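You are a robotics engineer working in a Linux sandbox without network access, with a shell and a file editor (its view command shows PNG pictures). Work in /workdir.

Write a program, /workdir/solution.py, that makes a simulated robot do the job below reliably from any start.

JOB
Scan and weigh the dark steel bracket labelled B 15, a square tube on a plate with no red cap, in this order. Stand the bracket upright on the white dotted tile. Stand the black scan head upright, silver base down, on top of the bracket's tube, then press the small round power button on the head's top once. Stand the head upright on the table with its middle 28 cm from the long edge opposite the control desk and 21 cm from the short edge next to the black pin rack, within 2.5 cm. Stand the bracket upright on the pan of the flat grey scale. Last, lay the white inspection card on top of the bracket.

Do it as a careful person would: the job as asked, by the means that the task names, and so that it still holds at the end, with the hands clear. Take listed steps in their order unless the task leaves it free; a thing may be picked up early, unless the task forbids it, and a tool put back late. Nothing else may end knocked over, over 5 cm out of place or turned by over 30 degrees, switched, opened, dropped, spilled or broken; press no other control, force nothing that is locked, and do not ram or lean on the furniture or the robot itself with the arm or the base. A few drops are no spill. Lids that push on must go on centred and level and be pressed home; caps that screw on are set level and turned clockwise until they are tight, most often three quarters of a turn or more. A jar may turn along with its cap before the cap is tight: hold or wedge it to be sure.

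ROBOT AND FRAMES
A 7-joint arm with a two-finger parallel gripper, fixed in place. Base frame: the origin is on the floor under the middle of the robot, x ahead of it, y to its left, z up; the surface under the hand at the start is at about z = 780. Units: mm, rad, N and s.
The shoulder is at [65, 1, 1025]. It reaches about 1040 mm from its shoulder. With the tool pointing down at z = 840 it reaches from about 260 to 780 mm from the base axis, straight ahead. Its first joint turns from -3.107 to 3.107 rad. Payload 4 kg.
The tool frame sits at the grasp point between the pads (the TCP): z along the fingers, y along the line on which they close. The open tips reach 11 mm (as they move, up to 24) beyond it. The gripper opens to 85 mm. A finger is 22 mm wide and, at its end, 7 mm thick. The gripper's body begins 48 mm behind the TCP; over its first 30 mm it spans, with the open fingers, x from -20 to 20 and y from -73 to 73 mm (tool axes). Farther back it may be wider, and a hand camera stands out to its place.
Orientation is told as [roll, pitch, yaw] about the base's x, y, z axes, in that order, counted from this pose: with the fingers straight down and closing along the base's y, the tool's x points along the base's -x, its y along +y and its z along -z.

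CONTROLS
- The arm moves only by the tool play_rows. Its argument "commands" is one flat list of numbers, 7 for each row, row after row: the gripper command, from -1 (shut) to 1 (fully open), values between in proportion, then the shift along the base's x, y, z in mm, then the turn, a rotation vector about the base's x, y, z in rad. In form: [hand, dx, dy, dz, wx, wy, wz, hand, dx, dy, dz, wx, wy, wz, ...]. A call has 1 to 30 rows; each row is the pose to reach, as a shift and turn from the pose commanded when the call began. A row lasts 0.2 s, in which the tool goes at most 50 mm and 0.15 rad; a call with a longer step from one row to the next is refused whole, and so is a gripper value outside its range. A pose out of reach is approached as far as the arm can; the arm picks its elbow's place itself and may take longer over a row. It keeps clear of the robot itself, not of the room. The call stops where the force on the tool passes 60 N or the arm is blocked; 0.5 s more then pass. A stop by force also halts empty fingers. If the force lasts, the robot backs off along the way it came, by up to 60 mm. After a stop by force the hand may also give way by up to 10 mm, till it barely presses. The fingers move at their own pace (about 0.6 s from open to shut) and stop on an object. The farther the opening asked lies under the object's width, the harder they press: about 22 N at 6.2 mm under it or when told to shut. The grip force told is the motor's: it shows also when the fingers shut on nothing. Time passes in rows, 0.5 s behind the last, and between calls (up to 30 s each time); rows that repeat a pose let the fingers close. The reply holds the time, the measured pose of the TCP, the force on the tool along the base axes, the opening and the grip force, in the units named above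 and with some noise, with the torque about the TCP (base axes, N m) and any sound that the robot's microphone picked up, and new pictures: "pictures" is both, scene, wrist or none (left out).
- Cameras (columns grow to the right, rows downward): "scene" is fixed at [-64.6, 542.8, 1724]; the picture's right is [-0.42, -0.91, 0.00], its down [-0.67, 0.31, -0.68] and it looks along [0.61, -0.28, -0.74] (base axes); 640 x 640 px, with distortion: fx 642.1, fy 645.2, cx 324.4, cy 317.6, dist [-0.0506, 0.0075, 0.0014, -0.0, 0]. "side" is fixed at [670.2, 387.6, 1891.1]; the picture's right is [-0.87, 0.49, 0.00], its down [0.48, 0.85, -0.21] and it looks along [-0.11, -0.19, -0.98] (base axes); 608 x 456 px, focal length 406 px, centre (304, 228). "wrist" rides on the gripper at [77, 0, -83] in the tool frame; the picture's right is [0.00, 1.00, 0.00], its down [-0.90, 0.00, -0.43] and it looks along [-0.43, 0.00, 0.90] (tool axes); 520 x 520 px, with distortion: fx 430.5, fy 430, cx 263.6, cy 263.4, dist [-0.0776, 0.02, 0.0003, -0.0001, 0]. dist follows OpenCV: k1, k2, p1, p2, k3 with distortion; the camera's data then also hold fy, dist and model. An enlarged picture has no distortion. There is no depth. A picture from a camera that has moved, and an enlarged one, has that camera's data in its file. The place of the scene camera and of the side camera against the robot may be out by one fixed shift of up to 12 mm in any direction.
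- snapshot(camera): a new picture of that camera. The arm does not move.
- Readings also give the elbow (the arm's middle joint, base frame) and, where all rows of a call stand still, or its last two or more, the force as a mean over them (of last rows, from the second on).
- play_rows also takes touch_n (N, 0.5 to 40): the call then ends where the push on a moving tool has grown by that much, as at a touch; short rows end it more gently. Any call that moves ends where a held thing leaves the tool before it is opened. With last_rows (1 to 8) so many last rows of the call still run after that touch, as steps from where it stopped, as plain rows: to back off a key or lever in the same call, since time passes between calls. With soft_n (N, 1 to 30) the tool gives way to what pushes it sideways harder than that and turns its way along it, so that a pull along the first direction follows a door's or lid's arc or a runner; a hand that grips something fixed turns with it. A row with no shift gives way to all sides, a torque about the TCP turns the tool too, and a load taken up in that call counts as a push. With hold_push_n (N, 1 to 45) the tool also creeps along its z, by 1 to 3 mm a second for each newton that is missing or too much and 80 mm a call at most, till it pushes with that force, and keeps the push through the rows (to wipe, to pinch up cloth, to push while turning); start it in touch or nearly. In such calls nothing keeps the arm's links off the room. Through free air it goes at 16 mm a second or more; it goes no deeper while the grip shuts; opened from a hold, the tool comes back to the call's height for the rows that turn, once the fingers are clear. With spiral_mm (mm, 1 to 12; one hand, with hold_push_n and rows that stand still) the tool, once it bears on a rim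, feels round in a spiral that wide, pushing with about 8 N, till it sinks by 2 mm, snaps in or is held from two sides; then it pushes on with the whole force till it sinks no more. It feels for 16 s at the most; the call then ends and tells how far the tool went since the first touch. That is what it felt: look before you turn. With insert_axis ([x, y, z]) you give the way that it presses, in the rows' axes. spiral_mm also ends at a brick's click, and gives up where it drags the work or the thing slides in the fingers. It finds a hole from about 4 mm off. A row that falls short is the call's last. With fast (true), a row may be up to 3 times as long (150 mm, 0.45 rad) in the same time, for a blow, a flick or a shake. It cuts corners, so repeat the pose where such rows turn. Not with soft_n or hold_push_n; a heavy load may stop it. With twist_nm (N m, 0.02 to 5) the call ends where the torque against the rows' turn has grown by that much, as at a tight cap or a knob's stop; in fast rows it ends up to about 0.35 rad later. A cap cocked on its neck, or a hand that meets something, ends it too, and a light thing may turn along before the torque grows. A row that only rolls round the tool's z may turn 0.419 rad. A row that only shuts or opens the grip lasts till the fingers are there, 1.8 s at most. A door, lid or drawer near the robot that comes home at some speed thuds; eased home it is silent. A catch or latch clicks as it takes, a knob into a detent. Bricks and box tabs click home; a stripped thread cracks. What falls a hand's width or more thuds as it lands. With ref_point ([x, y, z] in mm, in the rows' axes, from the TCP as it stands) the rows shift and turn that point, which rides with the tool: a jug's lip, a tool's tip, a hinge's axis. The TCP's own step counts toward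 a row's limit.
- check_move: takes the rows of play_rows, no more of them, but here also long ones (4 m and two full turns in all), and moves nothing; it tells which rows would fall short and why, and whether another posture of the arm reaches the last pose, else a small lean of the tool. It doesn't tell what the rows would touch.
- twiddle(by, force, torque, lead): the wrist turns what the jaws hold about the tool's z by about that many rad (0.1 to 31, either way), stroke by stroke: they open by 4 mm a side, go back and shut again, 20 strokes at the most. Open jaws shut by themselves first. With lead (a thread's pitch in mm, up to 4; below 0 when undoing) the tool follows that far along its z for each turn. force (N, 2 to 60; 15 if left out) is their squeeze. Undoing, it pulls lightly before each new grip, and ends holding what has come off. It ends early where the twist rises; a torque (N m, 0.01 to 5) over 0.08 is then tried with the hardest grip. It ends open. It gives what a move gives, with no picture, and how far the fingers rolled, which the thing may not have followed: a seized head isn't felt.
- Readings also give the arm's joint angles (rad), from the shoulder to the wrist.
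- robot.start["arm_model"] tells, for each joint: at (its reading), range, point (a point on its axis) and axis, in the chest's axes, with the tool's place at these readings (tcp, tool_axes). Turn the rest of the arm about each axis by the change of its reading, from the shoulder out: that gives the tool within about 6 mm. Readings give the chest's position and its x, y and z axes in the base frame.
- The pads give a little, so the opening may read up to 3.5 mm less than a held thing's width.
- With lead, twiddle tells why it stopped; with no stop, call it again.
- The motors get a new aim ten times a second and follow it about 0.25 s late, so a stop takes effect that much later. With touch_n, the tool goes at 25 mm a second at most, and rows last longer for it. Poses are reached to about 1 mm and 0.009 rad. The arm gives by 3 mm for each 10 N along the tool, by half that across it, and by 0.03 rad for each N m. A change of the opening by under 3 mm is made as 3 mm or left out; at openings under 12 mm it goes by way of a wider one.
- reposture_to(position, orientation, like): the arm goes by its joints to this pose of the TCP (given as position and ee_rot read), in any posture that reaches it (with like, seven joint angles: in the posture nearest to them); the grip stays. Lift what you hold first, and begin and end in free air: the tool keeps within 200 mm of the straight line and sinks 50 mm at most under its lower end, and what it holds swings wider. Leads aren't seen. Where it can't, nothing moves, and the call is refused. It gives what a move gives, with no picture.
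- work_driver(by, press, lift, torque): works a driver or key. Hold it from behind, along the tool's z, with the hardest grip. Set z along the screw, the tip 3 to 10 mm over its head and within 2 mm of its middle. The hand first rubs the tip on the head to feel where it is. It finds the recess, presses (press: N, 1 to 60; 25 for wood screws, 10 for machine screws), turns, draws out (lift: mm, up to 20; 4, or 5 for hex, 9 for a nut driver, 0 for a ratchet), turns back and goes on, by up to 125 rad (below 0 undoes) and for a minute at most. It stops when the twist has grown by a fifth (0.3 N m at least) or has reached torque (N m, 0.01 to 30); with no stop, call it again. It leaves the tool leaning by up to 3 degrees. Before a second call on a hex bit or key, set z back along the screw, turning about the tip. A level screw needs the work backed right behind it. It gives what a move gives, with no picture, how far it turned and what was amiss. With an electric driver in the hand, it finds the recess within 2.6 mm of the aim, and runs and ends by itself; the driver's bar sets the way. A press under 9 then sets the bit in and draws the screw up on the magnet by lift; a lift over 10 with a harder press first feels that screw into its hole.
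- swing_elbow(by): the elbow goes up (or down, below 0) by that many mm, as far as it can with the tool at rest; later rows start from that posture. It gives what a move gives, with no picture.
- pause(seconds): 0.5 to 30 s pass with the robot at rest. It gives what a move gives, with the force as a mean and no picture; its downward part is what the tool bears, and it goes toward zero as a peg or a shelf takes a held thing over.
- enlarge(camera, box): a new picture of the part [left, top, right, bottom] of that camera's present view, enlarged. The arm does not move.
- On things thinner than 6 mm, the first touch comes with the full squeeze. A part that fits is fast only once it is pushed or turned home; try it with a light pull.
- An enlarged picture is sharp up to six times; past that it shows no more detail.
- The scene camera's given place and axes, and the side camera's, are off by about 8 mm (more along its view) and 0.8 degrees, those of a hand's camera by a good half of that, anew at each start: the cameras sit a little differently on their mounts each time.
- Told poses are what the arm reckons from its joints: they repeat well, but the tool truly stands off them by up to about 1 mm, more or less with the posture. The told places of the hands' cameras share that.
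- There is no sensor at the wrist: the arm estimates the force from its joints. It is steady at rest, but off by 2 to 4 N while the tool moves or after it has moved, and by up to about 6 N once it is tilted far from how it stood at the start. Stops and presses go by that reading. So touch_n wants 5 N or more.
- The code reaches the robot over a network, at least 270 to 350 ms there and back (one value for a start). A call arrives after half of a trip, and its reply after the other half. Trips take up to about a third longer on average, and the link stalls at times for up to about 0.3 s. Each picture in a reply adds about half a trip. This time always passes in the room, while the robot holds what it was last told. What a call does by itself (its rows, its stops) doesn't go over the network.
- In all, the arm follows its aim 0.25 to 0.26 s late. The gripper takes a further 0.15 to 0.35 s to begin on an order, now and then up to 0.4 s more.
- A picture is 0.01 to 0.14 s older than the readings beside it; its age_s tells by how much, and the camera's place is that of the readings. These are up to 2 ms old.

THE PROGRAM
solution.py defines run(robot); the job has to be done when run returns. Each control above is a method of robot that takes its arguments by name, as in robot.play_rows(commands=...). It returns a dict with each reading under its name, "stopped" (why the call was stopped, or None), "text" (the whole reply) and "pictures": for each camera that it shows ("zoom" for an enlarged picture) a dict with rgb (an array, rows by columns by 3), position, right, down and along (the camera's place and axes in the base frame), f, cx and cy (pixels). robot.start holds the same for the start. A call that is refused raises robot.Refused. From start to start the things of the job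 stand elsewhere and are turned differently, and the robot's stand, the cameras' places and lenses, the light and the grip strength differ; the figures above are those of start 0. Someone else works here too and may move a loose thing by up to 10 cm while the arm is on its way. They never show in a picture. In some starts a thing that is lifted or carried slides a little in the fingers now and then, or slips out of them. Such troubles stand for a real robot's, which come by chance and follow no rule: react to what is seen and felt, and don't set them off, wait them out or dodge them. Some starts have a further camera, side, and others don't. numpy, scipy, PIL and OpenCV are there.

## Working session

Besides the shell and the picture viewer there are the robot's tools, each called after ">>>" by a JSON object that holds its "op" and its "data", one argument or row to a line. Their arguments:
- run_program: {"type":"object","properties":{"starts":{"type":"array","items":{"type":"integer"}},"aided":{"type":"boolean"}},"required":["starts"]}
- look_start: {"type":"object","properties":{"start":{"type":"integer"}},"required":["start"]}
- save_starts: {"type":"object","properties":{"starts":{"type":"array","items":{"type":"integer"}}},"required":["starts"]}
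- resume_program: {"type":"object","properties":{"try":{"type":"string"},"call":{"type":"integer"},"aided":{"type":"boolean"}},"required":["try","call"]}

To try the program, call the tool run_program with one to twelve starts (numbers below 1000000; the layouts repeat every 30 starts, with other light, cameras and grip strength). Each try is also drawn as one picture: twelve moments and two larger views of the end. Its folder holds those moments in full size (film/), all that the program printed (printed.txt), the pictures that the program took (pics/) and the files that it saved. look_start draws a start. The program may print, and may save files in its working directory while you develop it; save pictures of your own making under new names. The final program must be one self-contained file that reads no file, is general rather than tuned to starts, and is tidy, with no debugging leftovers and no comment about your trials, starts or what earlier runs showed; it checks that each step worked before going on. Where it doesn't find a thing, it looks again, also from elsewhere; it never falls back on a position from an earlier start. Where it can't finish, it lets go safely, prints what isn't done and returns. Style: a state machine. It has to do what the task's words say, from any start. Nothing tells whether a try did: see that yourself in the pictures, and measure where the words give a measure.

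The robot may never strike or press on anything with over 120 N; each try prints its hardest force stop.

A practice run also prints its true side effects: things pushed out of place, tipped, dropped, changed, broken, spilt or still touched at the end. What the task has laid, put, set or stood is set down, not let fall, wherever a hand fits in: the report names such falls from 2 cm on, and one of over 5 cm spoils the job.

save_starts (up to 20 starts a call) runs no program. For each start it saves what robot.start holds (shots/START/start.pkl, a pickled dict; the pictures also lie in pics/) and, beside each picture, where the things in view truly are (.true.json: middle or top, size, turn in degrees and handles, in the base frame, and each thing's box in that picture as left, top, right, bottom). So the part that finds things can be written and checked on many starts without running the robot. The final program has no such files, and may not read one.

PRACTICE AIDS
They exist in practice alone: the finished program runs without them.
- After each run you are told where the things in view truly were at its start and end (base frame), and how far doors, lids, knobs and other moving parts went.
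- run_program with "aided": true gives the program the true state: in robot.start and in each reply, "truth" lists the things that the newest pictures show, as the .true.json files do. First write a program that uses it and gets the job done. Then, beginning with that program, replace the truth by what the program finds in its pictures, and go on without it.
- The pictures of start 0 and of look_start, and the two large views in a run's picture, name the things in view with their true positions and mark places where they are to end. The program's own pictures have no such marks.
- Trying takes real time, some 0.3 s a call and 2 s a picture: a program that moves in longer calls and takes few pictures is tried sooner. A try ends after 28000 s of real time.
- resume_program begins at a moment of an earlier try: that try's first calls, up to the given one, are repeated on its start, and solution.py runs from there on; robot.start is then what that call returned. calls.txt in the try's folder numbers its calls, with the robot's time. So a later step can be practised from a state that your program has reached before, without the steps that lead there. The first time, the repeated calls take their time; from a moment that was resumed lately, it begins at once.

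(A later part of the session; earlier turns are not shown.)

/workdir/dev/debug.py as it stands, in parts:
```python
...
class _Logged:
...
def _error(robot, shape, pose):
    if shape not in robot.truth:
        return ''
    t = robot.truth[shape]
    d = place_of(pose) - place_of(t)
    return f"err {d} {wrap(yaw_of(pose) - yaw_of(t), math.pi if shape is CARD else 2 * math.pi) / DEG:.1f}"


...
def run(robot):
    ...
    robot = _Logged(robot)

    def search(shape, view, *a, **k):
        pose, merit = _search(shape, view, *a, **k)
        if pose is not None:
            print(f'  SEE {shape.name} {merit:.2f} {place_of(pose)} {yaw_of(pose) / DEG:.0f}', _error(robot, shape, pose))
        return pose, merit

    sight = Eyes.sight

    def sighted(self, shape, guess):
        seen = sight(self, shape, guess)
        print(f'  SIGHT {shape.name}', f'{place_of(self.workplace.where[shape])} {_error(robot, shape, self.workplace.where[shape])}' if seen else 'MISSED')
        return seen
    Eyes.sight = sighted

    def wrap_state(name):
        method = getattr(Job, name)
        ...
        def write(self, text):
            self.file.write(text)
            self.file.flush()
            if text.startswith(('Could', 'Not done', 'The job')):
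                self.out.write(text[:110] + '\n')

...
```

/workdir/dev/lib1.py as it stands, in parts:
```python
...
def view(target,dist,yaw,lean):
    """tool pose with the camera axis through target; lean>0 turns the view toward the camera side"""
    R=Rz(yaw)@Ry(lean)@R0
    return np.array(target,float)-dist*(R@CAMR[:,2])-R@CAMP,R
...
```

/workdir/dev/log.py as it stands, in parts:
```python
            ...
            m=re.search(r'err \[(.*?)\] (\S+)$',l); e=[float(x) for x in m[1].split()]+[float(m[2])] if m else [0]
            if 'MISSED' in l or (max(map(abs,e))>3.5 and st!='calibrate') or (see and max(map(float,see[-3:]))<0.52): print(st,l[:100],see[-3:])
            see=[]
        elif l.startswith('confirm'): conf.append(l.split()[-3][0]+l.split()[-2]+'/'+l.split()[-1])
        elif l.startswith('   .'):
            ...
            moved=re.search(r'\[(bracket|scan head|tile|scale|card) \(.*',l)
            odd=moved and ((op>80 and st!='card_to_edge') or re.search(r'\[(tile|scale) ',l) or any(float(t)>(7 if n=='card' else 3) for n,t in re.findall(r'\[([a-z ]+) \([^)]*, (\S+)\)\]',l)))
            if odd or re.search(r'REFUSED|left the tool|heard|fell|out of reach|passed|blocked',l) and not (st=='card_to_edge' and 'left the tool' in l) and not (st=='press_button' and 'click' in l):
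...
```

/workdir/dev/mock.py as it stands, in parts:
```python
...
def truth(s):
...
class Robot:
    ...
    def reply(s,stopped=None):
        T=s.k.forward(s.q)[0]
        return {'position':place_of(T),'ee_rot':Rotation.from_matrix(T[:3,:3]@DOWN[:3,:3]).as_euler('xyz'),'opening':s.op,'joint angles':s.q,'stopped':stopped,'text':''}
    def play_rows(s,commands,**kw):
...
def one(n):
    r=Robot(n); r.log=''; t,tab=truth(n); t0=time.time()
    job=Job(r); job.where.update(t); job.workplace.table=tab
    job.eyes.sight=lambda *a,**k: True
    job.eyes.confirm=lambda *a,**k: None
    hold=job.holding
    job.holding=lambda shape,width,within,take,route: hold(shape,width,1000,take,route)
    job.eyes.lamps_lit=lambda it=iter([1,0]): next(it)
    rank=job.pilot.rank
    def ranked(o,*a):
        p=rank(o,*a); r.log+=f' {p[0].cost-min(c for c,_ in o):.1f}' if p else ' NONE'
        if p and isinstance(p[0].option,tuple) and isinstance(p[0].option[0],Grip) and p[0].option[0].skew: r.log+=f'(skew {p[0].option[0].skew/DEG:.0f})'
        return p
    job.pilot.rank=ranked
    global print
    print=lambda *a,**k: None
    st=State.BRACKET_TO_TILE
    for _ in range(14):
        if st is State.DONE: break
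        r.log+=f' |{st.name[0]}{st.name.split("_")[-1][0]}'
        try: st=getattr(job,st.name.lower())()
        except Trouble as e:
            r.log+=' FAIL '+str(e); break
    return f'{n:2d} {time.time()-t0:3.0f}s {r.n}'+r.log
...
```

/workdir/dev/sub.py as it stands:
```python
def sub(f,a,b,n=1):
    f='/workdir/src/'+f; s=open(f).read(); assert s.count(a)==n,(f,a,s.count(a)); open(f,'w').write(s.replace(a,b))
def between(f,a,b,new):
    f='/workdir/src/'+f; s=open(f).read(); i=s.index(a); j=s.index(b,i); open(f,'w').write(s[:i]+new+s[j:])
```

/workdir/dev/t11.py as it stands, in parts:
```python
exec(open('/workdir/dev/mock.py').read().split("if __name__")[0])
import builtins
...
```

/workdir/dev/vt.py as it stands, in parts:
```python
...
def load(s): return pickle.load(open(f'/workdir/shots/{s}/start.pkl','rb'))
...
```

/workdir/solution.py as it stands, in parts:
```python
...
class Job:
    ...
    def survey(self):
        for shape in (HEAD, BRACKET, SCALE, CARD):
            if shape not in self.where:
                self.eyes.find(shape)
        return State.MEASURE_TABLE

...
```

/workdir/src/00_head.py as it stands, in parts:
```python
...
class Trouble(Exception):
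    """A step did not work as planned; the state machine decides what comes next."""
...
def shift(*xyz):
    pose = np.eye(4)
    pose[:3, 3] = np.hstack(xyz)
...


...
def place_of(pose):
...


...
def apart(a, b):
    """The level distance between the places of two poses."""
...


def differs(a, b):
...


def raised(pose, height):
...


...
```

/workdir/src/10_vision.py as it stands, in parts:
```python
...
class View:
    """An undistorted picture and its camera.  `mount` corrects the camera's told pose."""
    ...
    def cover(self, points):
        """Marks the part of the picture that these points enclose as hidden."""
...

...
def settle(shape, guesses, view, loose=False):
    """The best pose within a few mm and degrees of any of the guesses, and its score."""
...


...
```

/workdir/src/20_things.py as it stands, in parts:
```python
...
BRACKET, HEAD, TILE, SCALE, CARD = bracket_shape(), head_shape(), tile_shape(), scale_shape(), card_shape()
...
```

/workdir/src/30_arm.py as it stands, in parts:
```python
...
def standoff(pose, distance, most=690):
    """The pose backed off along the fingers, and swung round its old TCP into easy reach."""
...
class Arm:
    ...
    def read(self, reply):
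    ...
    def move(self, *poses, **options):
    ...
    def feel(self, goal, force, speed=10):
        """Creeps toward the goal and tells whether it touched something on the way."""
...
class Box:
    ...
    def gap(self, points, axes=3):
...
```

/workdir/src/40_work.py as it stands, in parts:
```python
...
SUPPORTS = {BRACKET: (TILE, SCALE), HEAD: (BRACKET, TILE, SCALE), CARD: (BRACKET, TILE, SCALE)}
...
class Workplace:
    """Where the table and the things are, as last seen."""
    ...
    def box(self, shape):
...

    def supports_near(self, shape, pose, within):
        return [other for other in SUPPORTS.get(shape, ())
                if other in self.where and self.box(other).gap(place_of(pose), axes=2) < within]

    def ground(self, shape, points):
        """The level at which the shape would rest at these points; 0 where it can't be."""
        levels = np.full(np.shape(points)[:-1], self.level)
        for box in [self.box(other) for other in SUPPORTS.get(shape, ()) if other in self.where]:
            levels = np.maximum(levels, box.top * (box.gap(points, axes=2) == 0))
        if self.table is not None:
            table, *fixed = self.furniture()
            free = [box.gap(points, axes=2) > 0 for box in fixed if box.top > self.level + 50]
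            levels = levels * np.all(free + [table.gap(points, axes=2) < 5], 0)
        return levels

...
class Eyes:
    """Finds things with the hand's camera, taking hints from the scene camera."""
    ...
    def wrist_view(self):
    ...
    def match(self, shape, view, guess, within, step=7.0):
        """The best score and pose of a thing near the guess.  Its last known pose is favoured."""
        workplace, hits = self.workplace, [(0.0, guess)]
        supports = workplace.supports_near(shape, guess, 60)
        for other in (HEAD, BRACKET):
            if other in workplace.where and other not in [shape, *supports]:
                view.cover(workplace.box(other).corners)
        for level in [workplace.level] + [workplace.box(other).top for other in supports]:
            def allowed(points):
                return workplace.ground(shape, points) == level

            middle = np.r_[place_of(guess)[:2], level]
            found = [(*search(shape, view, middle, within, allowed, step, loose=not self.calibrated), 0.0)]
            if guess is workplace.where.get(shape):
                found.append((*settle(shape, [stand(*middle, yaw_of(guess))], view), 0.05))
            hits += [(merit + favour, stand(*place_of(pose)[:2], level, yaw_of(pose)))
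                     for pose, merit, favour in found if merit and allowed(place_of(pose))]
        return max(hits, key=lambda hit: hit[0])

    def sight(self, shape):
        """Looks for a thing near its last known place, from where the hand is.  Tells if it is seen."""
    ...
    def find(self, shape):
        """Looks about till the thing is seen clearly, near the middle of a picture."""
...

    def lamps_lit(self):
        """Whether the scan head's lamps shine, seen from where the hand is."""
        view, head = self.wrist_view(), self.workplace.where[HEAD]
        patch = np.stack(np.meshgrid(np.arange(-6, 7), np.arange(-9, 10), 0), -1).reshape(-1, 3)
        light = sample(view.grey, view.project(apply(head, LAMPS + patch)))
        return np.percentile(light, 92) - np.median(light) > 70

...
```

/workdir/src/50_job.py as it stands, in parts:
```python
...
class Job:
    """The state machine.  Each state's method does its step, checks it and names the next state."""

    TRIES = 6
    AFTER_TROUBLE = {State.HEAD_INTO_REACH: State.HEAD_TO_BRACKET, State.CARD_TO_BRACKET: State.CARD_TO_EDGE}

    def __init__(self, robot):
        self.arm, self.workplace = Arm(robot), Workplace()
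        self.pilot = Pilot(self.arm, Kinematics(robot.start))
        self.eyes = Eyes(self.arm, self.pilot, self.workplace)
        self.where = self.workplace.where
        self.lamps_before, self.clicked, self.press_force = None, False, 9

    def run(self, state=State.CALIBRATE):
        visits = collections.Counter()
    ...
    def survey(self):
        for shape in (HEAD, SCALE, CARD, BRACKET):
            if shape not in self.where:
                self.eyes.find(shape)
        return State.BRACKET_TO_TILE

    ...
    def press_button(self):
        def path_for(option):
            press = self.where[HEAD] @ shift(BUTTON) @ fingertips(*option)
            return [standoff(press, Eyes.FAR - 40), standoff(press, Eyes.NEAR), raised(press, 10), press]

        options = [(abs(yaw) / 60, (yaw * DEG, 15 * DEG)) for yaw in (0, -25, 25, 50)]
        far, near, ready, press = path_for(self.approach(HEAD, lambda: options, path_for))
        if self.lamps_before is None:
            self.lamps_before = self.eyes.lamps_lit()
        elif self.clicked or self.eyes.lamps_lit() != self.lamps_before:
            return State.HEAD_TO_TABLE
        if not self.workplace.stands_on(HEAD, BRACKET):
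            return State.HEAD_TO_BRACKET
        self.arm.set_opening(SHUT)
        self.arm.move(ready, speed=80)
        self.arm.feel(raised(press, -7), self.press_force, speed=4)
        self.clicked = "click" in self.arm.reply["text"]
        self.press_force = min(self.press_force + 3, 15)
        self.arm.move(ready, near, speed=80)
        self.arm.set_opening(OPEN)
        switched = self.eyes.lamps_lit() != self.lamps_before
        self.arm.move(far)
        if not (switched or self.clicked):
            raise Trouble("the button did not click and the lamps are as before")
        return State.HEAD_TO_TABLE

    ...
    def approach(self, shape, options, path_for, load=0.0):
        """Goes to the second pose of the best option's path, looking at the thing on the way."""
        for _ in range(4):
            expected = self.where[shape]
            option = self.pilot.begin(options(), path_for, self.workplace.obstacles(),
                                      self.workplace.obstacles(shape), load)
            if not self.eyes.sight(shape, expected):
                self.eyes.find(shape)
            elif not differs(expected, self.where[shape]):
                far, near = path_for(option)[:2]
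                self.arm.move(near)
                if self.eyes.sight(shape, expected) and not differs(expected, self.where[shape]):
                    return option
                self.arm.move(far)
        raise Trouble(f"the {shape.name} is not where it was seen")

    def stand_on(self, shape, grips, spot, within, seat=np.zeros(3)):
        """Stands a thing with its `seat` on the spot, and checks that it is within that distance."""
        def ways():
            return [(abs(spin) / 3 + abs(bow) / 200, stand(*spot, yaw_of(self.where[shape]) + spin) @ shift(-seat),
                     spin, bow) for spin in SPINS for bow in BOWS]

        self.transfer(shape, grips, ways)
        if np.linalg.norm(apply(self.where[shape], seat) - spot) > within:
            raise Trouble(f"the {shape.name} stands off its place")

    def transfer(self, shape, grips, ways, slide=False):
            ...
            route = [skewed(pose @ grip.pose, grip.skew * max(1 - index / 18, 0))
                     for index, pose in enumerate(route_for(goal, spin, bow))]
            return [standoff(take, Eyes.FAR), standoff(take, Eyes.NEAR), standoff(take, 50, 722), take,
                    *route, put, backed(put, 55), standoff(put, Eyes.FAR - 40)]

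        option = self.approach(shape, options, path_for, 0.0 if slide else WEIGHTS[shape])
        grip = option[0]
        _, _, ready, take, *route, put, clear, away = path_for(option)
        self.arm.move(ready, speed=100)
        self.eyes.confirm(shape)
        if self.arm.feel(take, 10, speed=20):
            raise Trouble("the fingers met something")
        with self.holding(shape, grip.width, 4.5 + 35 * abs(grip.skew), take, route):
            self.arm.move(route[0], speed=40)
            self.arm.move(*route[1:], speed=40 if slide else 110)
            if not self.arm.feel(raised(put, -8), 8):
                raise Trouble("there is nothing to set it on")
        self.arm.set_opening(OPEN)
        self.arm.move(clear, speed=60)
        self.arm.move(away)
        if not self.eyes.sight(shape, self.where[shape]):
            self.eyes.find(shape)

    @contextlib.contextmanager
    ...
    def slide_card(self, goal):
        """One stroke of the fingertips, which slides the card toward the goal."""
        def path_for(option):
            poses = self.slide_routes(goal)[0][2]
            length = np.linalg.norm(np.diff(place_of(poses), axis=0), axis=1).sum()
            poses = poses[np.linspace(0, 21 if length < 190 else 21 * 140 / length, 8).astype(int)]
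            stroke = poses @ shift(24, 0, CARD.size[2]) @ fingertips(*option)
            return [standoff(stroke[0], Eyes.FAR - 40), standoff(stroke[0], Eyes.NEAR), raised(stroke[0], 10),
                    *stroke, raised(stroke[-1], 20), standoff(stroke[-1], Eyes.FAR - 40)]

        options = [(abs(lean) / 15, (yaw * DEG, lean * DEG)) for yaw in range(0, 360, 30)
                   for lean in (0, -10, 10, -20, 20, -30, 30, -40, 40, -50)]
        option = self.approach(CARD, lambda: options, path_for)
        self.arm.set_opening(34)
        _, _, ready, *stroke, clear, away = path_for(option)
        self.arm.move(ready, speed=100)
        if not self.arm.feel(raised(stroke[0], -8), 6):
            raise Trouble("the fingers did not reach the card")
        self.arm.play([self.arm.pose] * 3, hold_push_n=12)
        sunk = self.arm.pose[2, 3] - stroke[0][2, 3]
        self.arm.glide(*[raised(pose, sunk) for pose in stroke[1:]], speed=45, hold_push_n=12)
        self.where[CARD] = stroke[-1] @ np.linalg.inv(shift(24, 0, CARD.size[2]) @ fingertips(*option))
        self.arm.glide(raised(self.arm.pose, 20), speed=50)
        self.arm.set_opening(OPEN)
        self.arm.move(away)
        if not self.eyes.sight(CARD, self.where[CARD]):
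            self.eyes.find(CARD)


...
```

```bash
cd /workdir; export OMP_NUM_THREADS=1 OPENBLAS_NUM_THREADS=1
python3 - <<'E'
exec(open('/workdir/dev/sub.py').read())
f='40_work.py'
sub(f,'''        supports = workplace.supports_near(shape, guess, 60)
        for other in (HEAD, BRACKET):
            if other in workplace.where and other not in [shape, *supports]:
                view.cover(workplace.box(other).corners)
        for level in [workplace.level] + [workplace.box(other).top for other in supports]:
''','''        for other in (HEAD, BRACKET):
            if other in workplace.where and other not in [shape, *SUPPORTS.get(shape, ())]:
                view.cover(workplace.box(other).corners)
        tops = [box.top for box in workplace.supports(shape) if box.gap(place_of(guess), axes=2) < within]
        for level in [workplace.level] + tops:
''')
between(f,"    def supports_near","    def ground",'''    def supports(self, shape):
        return [self.box(other) for other in SUPPORTS.get(shape, ()) if other in self.where]

''')
sub(f,"        for box in [self.box(other) for other in SUPPORTS.get(shape, ()) if other in self.where]:\n","        for box in self.supports(shape):\n")
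f='50_job.py'
sub(f,"(HEAD, SCALE, CARD, BRACKET)","(HEAD, BRACKET, SCALE, CARD)")
sub(f,"self.eyes.sight(shape, expected)","self.eyes.sight(shape)",2)
sub(f,'''        if not self.eyes.sight(shape, self.where[shape]):
            self.eyes.find(shape)
''','''        self.eyes.locate(shape)
''')
sub(f,'''        if not self.eyes.sight(CARD, self.where[CARD]):
            self.eyes.find(CARD)
''','''        self.eyes.locate(CARD)
''')
sub('40_work.py','''    def lamps_lit(self):''','''    def locate(self, shape):
        if not self.sight(shape):
            self.find(shape)

    def lamps_lit(self):''')
sub(f,"    TRIES = 6\n","    TRIES = 8\n")
sub(f,'''        self.lamps_before, self.clicked, self.press_force = None, False, 9
''','''        self.lamps_before, self.clicked, self.press_force = None, False, 9
        self.doubted = np.eye(4)
''')
sub(f,'''    def stand_on(self,''','''    def close_in(self, shape, ready):
        """Moves close to a thing for a last look.  The same pose of it is not doubted twice."""
        self.arm.move(ready, speed=100)
        if not self.eyes.confirm(shape) and differs(self.doubted, self.where[shape]):
            self.doubted = self.where[shape]
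            raise Trouble(f"the {shape.name} is not where it was seen")

    def stand_on(self,''')
sub(f,'''        self.arm.move(ready, speed=100)
        self.eyes.confirm(shape)
''','''        self.close_in(shape, ready)
''')
sub(f,'''standoff(press, Eyes.NEAR), raised(press, 10), press]''','''standoff(press, Eyes.NEAR), raised(press, 35), press]''')
sub(f,'''        self.arm.move(ready, speed=80)
        self.arm.feel(raised(press, -7)''','''        self.close_in(HEAD, ready)
        self.arm.move(raised(press, 10), speed=40)
        self.arm.feel(raised(press, -7)''')
sub(f,"standoff(stroke[0], Eyes.NEAR), raised(stroke[0], 10),","standoff(stroke[0], Eyes.NEAR), raised(stroke[0], 25),")
sub(f,'''        self.arm.move(ready, speed=100)
        if not self.arm.feel(raised(stroke[0], -8), 6):''','''        self.close_in(CARD, ready)
        if not self.arm.feel(raised(stroke[0], -8), 6):''')
s=open('/workdir/dev/debug.py').read()
s=s.replace('''    def sighted(self, shape, guess):
        seen = sight(self, shape, guess)
        print(f'  SIGHT {shape.name}', f'{place_of(self.workplace.where[shape])} {_error(robot, shape, self.workplace.where[shape])}' if seen else 'MISSED')
        return seen
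    Eyes.sight = sighted
''','''    def sighted(self, shape, view, guess, within, step=7.0):
        merit, pose = sight(self, shape, view, guess, within, step)
        print(f'  SIGHT {shape.name} {within} {merit:.2f}', 'MISSED' * (merit < shape.least), f'{place_of(pose)} {_error(robot, shape, pose)}')
        return merit, pose
    Eyes.match = sighted

    def confirm(self, shape):
        pose, merit = settle(shape, [self.workplace.where[shape]], self.wrist_view())
        print('confirm', shape.name, round(merit, 2), round(apart(pose, self.workplace.where[shape]), 1))
        return merit > 0.25
    Eyes.confirm = confirm
''').replace("    sight = Eyes.sight\n","    sight = Eyes.match\n")
open('/workdir/dev/debug.py','w').write(s)
s=open('/workdir/dev/log.py').read()
s=s.replace('''            if 'MISSED' in l or (max(map(abs,e))>3.5 and st!='calibrate') or (see and max(map(float,see[-3:]))<0.52): print(st,l[:100],see[-3:])''',
'''            w,sc=re.search(r' (\\d+) (\\d\\.\\d\\d) ',l).groups()
            if 'MISSED' in l or (max(map(abs,e))>(60 if w=='700' else 3.5) and (st!='calibrate' or w=='700')) or float(sc)<0.5: print(st,l[:100])''')
s=s.replace("conf.append(l.split()[-3][0]+l.split()[-2]+'/'+l.split()[-1])","conf.append(('P' if st[0]=='p' else l.split()[-3][0])+l.split()[-2].lstrip('0'))")
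s=s.replace("        elif l.startswith('  MOUNT'): print(re.sub(r'(\\.\\d)\\d+',r'\\1',l),end='')","        elif l.startswith(('  MOUNT','  TABLE')): pass")
s=s.replace("odd=moved and ((op>80 and st!='card_to_edge')","odd=moved and ((op>83 and st!='card_to_edge' and ' play 4 ' not in l)")
open('/workdir/dev/log.py','w').write(s)
s=open('/workdir/dev/mock.py').read()
s=s.replace("    job.eyes.sight=lambda *a,**k: True\n","    job.eyes.match=lambda shape,view,guess,*a,**k: (1.0,job.where[shape]); job.eyes.wrist_view=lambda: None\n").replace("job.eyes.confirm=lambda *a,**k: None","job.eyes.confirm=lambda *a,**k: True")
s=s.replace("'text':''}","'text':'','wrist_force':[0,0,0]}")
open('/workdir/dev/mock.py','w').write(s)
E
python3 dev/mock.py 0 2; dev/build.sh
cat > dev/t13.py <<'E'
"""scene camera guesses on the saved starts"""
exec(open('/workdir/dev/mock.py').read().split("if __name__")[0])
from multiprocessing import Pool
cv2.setNumThreads(1)
def f(n):
    t,tab=truth(n); st=pickle.load(open(f'/workdir/shots/{n}/start.pkl','rb')); w=Workplace(); e=Eyes(None,None,w); out=f'{n:2d}'
    for sh in (TILE,HEAD,BRACKET,SCALE,CARD):
        t0=time.process_time(); m,p=e.match(sh,View(st['pictures']['scene']),shift(560,180,780),700,step=9)
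        out+=f' | {sh.name[:5]} {m:.2f} {apart(p,t[sh]):3.0f}{"!" if apart(p,t[sh])>60 else " "} {time.process_time()-t0:.1f}s'
        w.where[sh]=t[sh]; w.table=tab; e.calibrated=True
    return out
with Pool(2) as P:
    R=P.map(f,range(int(sys.argv[1]),int(sys.argv[2])))
print('\n'.join(r for i,r in enumerate(R) if '!' in r or i<3))
E
python3 dev/t13.py 0 60
```

```text
 0  12s 106 |BT 1.4 J 0.4 |HB 0.5 1.9 J |PB 0.8 |HT 0.3 |BS 0.0 0.4 |CE 0.0 1.6 1.3 1.3 1.3 |CB 0.0 0.7 |FC 0.0 0.5
 1  15s 129 |BT 0.2 0.3 |HB 0.4 NONE |HR 10.1(skew 12) J |HB 0.4 0.7 |PB 1.2 |HT 1.3 |BS 0.0 0.0 |CE 0.0 4.7 1.3 0.0 0.0 0.8 |CB 0.0 2.8 J |FC 0.0 0.6
1457 solution.py
 0 | tile 0.93  15  1.0s | scan  0.76  15  2.7s | brack 0.72  16  1.2s | scale 0.74  16  1.6s | card 0.96  14  0.9s
 1 | tile 0.80  31  1.0s | scan  0.69  41  3.0s | brack 0.74  33  1.3s | scale 0.69  35  1.7s | card 0.95  35  1.0s
 2 | tile 0.80  15  1.0s | scan  0.82  17  3.2s | brack 0.68  18  1.3s | scale 0.45 664! 1.8s | card 0.75  23  1.0s
30 | tile 0.74  33  1.2s | scan  0.67  82! 3.2s | brack 0.69  74! 1.3s | scale 0.74  60! 1.7s | card 0.93  51  1.0s
35 | tile 0.75  34  1.1s | scan  0.75  58  2.9s | brack 0.54  65! 1.2s | scale 0.67  52  1.6s | card 0.94  54  0.9s
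40 | tile 0.93  14  0.9s | scan  0.85  14  2.9s | brack 0.78  15  1.3s | scale 0.50 539! 1.7s | card 0.96  14  1.0s
47 | tile 0.88   6  0.8s | scan  0.63  30  2.7s | brack 0.59  16  1.2s | scale 0.54 679! 1.6s | card 0.94  35  0.9s
```

```bash
cd /workdir; ls; wc -l src/*.py solution.py; cat dev/build.sh; cat src/00_head.py
```

```text
__pycache__
dev
pics
runs
shots
solution.py
src
start0
v
    95 src/00_head.py
   234 src/10_vision.py
    64 src/20_things.py
   281 src/30_arm.py
   254 src/40_work.py
   393 src/50_job.py
  1457 solution.py
  2778 total
#!/bin/sh
cd /workdir
if [ "$1" = final ]; then cat src/*.py > solution.py; else cat src/*.py dev/debug.py $1 > solution.py; fi
python3 -m py_compile solution.py && wc -l solution.py
"""Scan and weigh bracket B 15.

The job runs as a state machine (class Job).  Things are found by matching edge models of
their shapes to the camera pictures; moves are chosen among many candidates by simulating the
arm.  Units are mm, rad and N in the robot's base frame.  Poses are 4 x 4 matrices.
"""
import collections
import contextlib
import enum
import itertools
import math

import cv2
import numpy as np
from scipy.optimize import least_squares
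from scipy.spatial.transform import Rotation

X, Y, Z = np.eye(3)
DEG = math.pi / 180


class Trouble(Exception):
    """A step did not work as planned; the state machine decides what comes next."""


class OutOfReach(Trouble):
    """No way of doing a step is within the arm's reach."""


# ------------------------------------------------------------------------------ geometry

def shift(*xyz):
    pose = np.eye(4)
    pose[:3, 3] = np.hstack(xyz)
    return pose


def turn(axis, angle=1.0):
    pose = np.eye(4)
    pose[:3, :3] = cv2.Rodrigues(np.asarray(axis, float) * angle)[0]
    return pose


def stand(x, y, z, yaw):
    """The pose of an upright thing with the middle of its foot at x, y, z."""
    return shift(x, y, z) @ turn(Z, yaw)


def place_of(pose):
    return pose[..., :3, 3]


def yaw_of(pose):
    return math.atan2(pose[1, 0], pose[0, 0])


def wrap(angle, period=2 * math.pi):
    return (angle + period / 2) % period - period / 2


def apply(pose, points):
    return np.asarray(points, float) @ pose[:3, :3].T + pose[:3, 3]


def apart(a, b):
    """The level distance between the places of two poses."""
    return math.hypot(a[0, 3] - b[0, 3], a[1, 3] - b[1, 3])


def differs(a, b):
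    return apart(a, b) > 10 or abs(wrap(yaw_of(a) - yaw_of(b))) > 6 * DEG


def raised(pose, height):
    return shift(0, 0, height) @ pose


def unit(v):
    return v / (np.linalg.norm(v, axis=-1, keepdims=True) + 1e-12)


def turn_between(a, b):
    """The rotation vector, in base axes, that turns pose a into pose b."""
    return Rotation.from_matrix(b[:3, :3] @ a[:3, :3].T).as_rotvec()


def blend(a, b, parts):
    """Poses on the straight way from a to b, at the given parts of the way."""
    parts = np.asarray(parts, float)[:, None]
    poses = np.tile(np.eye(4), (len(parts), 1, 1))
    poses[:, :3, :3] = Rotation.from_rotvec(parts * turn_between(a, b)).as_matrix() @ a[:3, :3]
    poses[:, :3, 3] = place_of(a) + parts * (place_of(b) - place_of(a))
    return poses
```

```bash
cd /workdir; cat src/10_vision.py src/20_things.py
```

```text
# -------------------------------------------------------------------------------- pictures

class View:
    """An undistorted picture and its camera.  `mount` corrects the camera's told pose."""

    def __init__(self, picture, mount=np.eye(4)):
        self.f, self.centre = picture["f"], np.array([picture["cx"], picture["cy"]])
        self.rgb = np.ascontiguousarray(picture["rgb"])
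        if "dist" in picture:
            lens = np.array([[self.f, 0, self.centre[0]], [0, self.f, self.centre[1]], [0, 0, 1]])
            told = lens.copy()
            told[1, 1] = picture.get("fy", self.f)
            self.rgb = cv2.undistort(self.rgb, told, np.array(picture["dist"], float), None, lens)
        axes = np.array([picture["right"], picture["down"], picture["along"]], float).T
        self.told = shift(picture["position"])
        self.told[:3, :3] = Rotation.from_matrix(axes).as_matrix()
        self.pose = self.told @ mount
        self.grey = cv2.cvtColor(self.rgb, cv2.COLOR_RGB2GRAY).astype(np.float32)
        self.clear = np.zeros(self.grey.shape, np.uint8)
        self.clear[3:-3, 3:-3] = 1
        self._slopes = {}

    def project(self, points):
        local = (points - place_of(self.pose)) @ self.pose[:3, :3]
        return self.f * local[..., :2] / np.maximum(local[..., 2:], 1.0) + self.centre

    def mm_per_pixel(self, point):
        return np.linalg.norm(point - place_of(self.pose)) / self.f

    def cover(self, points):
        """Marks the part of the picture that these points enclose as hidden."""
        hull = cv2.convexHull(np.clip(self.project(points), -4000, 4000).astype(np.int32))
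        cv2.fillConvexPoly(self.clear, hull, 0)

    def shows(self, points):
        return sample(self.clear, self.project(points), cv2.INTER_NEAREST) > 0

    def slopes(self, blur):
        """The gradient of the log brightness, scaled to read an edge's contrast."""
        blur = 1.25 ** round(math.log(max(blur, 0.8), 1.25))
        if blur not in self._slopes:
            smooth = cv2.GaussianBlur(np.log(self.grey + 15), (0, 0), blur)
            gain = math.sqrt(2 * math.pi * (blur ** 2 + 1)) / 8
            self._slopes[blur] = np.dstack([cv2.Sobel(smooth, -1, 1, 0), cv2.Sobel(smooth, -1, 0, 1)]) * gain
        return self._slopes[blur]


def sample(image, pixels, how=cv2.INTER_LINEAR):
    grid = np.asarray(pixels, np.float32)
    form = grid.shape[:-1] + image.shape[2:]
    return cv2.remap(image, grid.reshape(len(grid), -1, 2), None, how).reshape(form) if grid.size else np.zeros(form)


class Shape:
    """A thing's edges as short samples in its own frame, and the solids that may hide them."""

    def __init__(self, name, size, least):
        """least: the lowest score at which the thing counts as seen."""
        self.name, self.size, self.least = name, np.array(size, float), least
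        self.solids, self._rows = [], []

    def line(self, a, b, faces, outward, tone=0, weight=1.0, fine=False):
        """An edge between two faces.  tone: +1 if it is lighter within, -1 if darker, else 0."""
        a, b = np.array(a, float), np.array(b, float)
        count = max(1, round(np.linalg.norm(b - a) / 7))
        for part in (np.arange(count) + 0.5) / count:
            self._rows.append(np.hstack([a + part * (b - a), unit(b - a), *faces, outward, tone, weight, fine]))

    def patch(self, middle, half_a, half_b, corner=0.0, **style):
        """A rectangle on the face that looks along half_a x half_b."""
        face = unit(np.cross(half_a, half_b))
        for out, along in ((half_a, half_b), (-half_a, half_b), (half_b, half_a), (-half_b, half_a)):
            along = along - corner * unit(along)
            self.line(middle + out - along, middle + out + along, (face, face), unit(out), **style)

    def disc(self, middle, radius, count, **style):
        for angle in np.arange(count) * 2 * math.pi / count:
            out, along = turn(Z, angle)[:3, :2].T
            self.line(middle + radius * out - along, middle + radius * out + along, (Z, Z), out, **style)

    def block(self, low, high, corner=0.0, **style):
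        low, high = np.array(low, float), np.array(high, float)
        self.solids.append((low + 1, high - 1))
        middle, half = (low + high) / 2, np.diag(high - low) / 2
        for axis, side_a, side_b in itertools.product(range(3), (-1, 1), (-1, 1)):
            a, b = side_a * half[axis - 1], side_b * half[axis - 2]
            along = half[axis] - (corner * unit(half[axis]) if axis < 2 else 0)
            if axis < 2 or corner < 6:
                self.line(middle + a + b - along, middle + a + b + along, (unit(a), unit(b)),
                          unit(a) + unit(b), **style)

    def finish(self):
        rows = np.array(self._rows)
        self.points, self.along, self.face_a, self.face_b, self.outward = np.split(rows[:, :15], 5, axis=1)
        self.tone, self.weight, self.fine = rows[:, 15], rows[:, 16], rows[:, 17] > 0
        return self

    def edges(self, pose, view, fine=True):
        """The samples that face the view: own points, outward picture normals, tones, weights."""
        sight = apply(np.linalg.inv(pose), place_of(view.pose)) - self.points
        front_a = np.sum(unit(sight) * self.face_a, 1) > 0.05
        front_b = np.sum(unit(sight) * self.face_b, 1) > 0.05
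        crease = front_a & front_b & np.any(self.face_a != self.face_b, 1)
        seen = (front_a | front_b) & (fine | ~self.fine)
        sight = np.where(np.abs(sight) < 1e-6, 1e-6, sight)
        for low, high in self.solids:
            near, far = (low - self.points) / sight, (high - self.points) / sight
            seen &= np.maximum(np.minimum(near, far).max(1), 0) > np.maximum(near, far).min(1)
        points = self.points[seen]
        pixels, ahead, outside = view.project(
            apply(pose, [points, points + self.along[seen], points + self.outward[seen]]))
        normals = unit(ahead - pixels)[:, ::-1] * [1, -1]
        normals *= np.where(np.sum(normals * (outside - pixels), 1) < 0, -1, 1)[:, None]
        return points, normals, (self.tone * ~crease)[seen], (self.weight * np.where(crease, 0.25, 1))[seen]


def agreement(view, pixels, normals, tones, weights, blur):
    """How well the picture has the expected edges at these pixels, from 0 to 1."""
    slopes = sample(view.slopes(blur), pixels)
    across = slopes[..., 0] * normals[:, 0] + slopes[..., 1] * normals[:, 1]
    match = across ** 2 / (slopes[..., 0] ** 2 + slopes[..., 1] ** 2 + 0.07 ** 2)
    match = match ** 2 * (across * tones <= 0)
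    match[sample(view.clear, pixels, cv2.INTER_NEAREST) == 0] = 0.2
    return match @ weights / max(weights.sum(), 10)


def score(shape, pose, view):
    points, normals, tones, weights = shape.edges(pose, view)
    pixels = view.project(apply(pose, points))
    blur = 0.7 / view.mm_per_pixel(place_of(pose))
    return float(agreement(view, pixels, normals, tones, weights, blur))


def snap(shape, pose, view, reach):
    """Pairs the shape's samples with the picture's edges up to `reach` mm from them."""
    points, normals, tones, weights = shape.edges(pose, view, fine=reach < 4)
    pixels = view.project(apply(pose, points))
    span = max(reach / view.mm_per_pixel(place_of(pose)), 1.5)
    steps = np.linspace(-span, span, 25)
    slopes = sample(view.slopes(span / 5), pixels[:, None] + steps[:, None] * normals[:, None])
    across = np.sum(slopes * normals[:, None], 2)
    strength = np.where(tones[:, None] == 0, np.abs(across), -tones[:, None] * across)
    peaks = np.zeros(strength.shape, bool)
    peaks[:, 1:-1] = (strength[:, 1:-1] >= strength[:, :-2]) & (strength[:, 1:-1] > strength[:, 2:])
    merit = peaks * np.clip(strength, 0, 0.5) * (1 - 0.6 * (steps / span) ** 2)
    best = merit.argmax(1)
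    weights = weights * np.minimum(merit.max(1) / 0.2, 1) * view.shows(apply(pose, points))
    good = weights > 0.1
    targets = pixels + steps[best][:, None] * normals
    return points[good], targets[good], normals[good], weights[good]


def misfit(pairs, pose, view):
    points, targets, normals, _ = pairs
    return np.sum((view.project(apply(pose, points)) - targets) * normals, 1)


def refine(shape, pose, view, loose=False):
    """Slides and turns an upright pose (and lifts it, if loose) onto the picture's edges."""
    def nudged(step):
        return shift(*step[:2], step[2] * loose) @ pose @ turn(Z, 0.02 * step[3])

    for reach in (9, 6, 3.5, 2.5, 2) if loose else (2, 1.5):
        pairs = snap(shape, pose, view, reach)
        if len(pairs[0]) < 10:
            break
        for _ in range(3):
            errors = misfit(pairs, pose, view)
            rates = np.array([misfit(pairs, nudged(step), view) - errors for step in np.eye(4)]).T
            usual = max(reach / 3 / view.mm_per_pixel(place_of(pose)), 0.5)
            weighted = rates.T * pairs[3] / (1 + (errors / usual) ** 2)
            pose = nudged(np.linalg.solve(weighted @ rates + 0.05 * np.eye(4), -weighted @ errors))
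    return pose


def level_grid(count, step):
    ticks = (np.arange(count) - (count - 1) / 2) * step
    return np.stack(np.meshgrid(ticks, ticks, 0), -1).reshape(-1, 3)


def best_shift(shape, pose, view, shifts, step):
    """The score and pose of the best of these shifts, which lie `step` mm apart."""
    fine = step < 4
    points, normals, tones, weights = (a[::2 - fine].astype(np.float32) for a in shape.edges(pose, view, fine))
    local = ((shifts @ view.pose[:3, :3]).astype(np.float32)[:, None]
             + apply(np.linalg.inv(view.pose) @ pose, points).astype(np.float32))
    pixels = local[..., :2] * (np.float32(view.f) / local[..., 2:]) + view.centre.astype(np.float32)
    scores = agreement(view, pixels, normals, tones, weights, 0.5 * step / view.mm_per_pixel(place_of(pose)))
    return scores.max(), shift(shifts[scores.argmax()]) @ pose


def leaders(hits, count):
    """The poses of the best (score, pose) hits that differ from each other."""
    poses = []
    for _, pose in sorted(hits, key=lambda hit: -hit[0]):
        if all(apart(pose, other) > 9 or abs(wrap(yaw_of(pose) - yaw_of(other))) > 0.2 for other in poses):
            poses.append(pose)
        if len(poses) == count:
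            break
    return poses


def settle(shape, guesses, view, loose=False):
    """The best pose within a few mm and degrees of any of the guesses, and its score."""
    hits = [best_shift(shape, guess @ turn(Z, angle), view, level_grid(9, 1.8), 2.2)
            for guess in guesses for angle in np.arange(-3, 4) * 4.5 / max(shape.size[:2])]
    poses = [refine(shape, pose, view, loose) for pose in (guesses if loose else leaders(hits, 4))]
    return max(((pose, score(shape, pose, view)) for pose in poses), key=lambda hit: hit[1], default=(None, 0.0))


def search(shape, view, middle, within, allowed=None, step=7.0, loose=False):
    """The best pose, with its score, of a shape that stands level with `middle` and near it."""
    block = level_grid(20, step)
    yaws = np.linspace(0, 2 * math.pi, math.ceil(2.4 * max(shape.size[:2]) / step), endpoint=False)
    hits = []
    for centre in middle + level_grid(math.ceil(within / (10 * step)), 20 * step):
        good = view.shows(centre + block + shape.size[2] / 2 * Z)
        shifts = block[good & allowed(centre + block) if allowed else good]
        if len(shifts):
            hits += [best_shift(shape, stand(*centre, yaw), view, shifts, step) for yaw in yaws]
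    return settle(shape, leaders(hits, 16), view, loose)


def dark_spots(view, pose, spots, radius):
    """Pairs the dark spots of a level face with their middles in the picture."""
    around = np.stack(np.meshgrid(*[np.linspace(-radius, radius, 19)] * 2, 0), -1).reshape(-1, 3)
    around, middles = around[np.linalg.norm(around, axis=1) <= radius], spots
    for _ in range(3):
        light = sample(view.grey, view.project(apply(pose, middles[:, None] + around)))
        ground, darkest = np.percentile(light, [60, 0], axis=1)[..., None]
        dark = np.maximum(0.75 * ground + 0.25 * darkest - light, 1e-6)
        middles = middles + dark @ around / dark.sum(1, keepdims=True)
    good = (ground - darkest > 40)[:, 0] & view.shows(apply(pose, middles))
    return spots[good], view.project(apply(pose, middles[good]))
# ------------------------------------------------------------------------ the job's things

TUBE = np.array([0.0, 0, 70])           # middle of the tube's rim, in the bracket's frame
BUTTON = np.array([48.5, 19, 144])      # top of the power button, in the head's frame
LAMPS = np.array([3.5, 21.5, 143])      # between the head's two lamps
SEAT = np.array([5.5, 2, 0])            # goes over the tube's middle: a press then can't tip the head
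PAN = np.array([0, 18, 18])             # middle of the pan, in the scale's frame
DOTS = np.array([(12.0 * column, 12 * row - 21, 16) for column in range(-3, 4) for row in range(6)])  # the tile's
HEAD_SPOT = np.array([280.0, 210.0])    # from the table's long and short edge


def bracket_shape():
    """Its origin is under the tube's middle; the plate reaches farther on one side."""
    shape, plate = Shape("bracket", (124, 96, 70), 0.45), 8.75 * X
    shape.block((-29.3, -27.1, 10), (29.3, 27.1, 70), tone=-1, weight=0.7)
    shape.patch(TUBE, 27.9 * X, 25.7 * Y, fine=True, weight=0.5)
    shape.patch(5 * Z, 33.3 * X, 31 * Y, corner=4, tone=-1, weight=0.5, fine=True)
    shape.patch(plate + 2 * Z, 54.8 * X, 44.6 * Y, corner=8, tone=-1)
    shape.patch(plate + 3 * Z, 51.6 * X, 41.6 * Y, corner=8, tone=1, weight=0.5, fine=True)
    for hole in ((42, -31.5, 6), (-42.5, -31.5, 6), (-42.5, 31.5, 6)):
        shape.disc(plate + hole, 4, 6, fine=True, weight=0.7)
    shape.patch(np.array([0, -27.5, 43]), 22 * X, 10 * Z, tone=1, weight=0.5, fine=True)
    return shape.finish()


def head_shape():
    shape = Shape("scan head", (163, 108, 197), 0.45)
    shape.block((-73, -35.5, 68), (73, 35.5, 141), corner=5, tone=-1)
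    shape.block((-69, -22.5, 142), (-7, 22.5, 175), corner=5, tone=-1, weight=0.3)
    shape.block((-17, -4.5, 182), (8, 4.5, 196), weight=0.7, fine=True)
    shape.solids.append((np.array([-50, -4.5, 178]), np.array([8, 4.5, 181])))
    shape.patch(55 * Z, 80 * X, 52 * Y, weight=0.5)
    shape.patch(np.array([-39.5, 0, 176]), 23 * X, 15.5 * Y, tone=1, weight=1.5)
    shape.patch(np.array([40, -13, 142]), 28 * X, 11 * Y, tone=-1, fine=True)
    shape.patch(np.array([29.5, -35.6, 106.5]), 22.5 * X, 14.5 * Z, tone=1, weight=1.5)
    return shape.finish()


def tile_shape():
    shape = Shape("tile", (100, 100, 16), 0.5)
    shape.patch(16 * Z, 50 * X, 50 * Y, tone=1)
    for dot in DOTS:
        shape.disc(dot, 2.1, 4, tone=-1, weight=0.5, fine=True)
    return shape.finish()


def scale_shape():
    shape = Shape("scale", (170, 220, 18), 0.5)
    shape.patch(17 * Z, 85 * X, 110 * Y, corner=20)
    shape.patch(np.array([0, -86, 18]), 30 * X, 12 * Y, weight=1.5)
    shape.disc(np.array([55, -86, 19]), 9, 8, tone=-1, weight=2.5)
    return shape.finish()


def card_shape():
    shape = Shape("card", (127, 76, 1.5), 0.65)
    shape.patch(1.5 * Z, 63.5 * X, 38 * Y, tone=1)
    return shape.finish()


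BRACKET, HEAD, TILE, SCALE, CARD = bracket_shape(), head_shape(), tile_shape(), scale_shape(), card_shape()
WEIGHTS = {BRACKET: 5.0, HEAD: 18.5}
```

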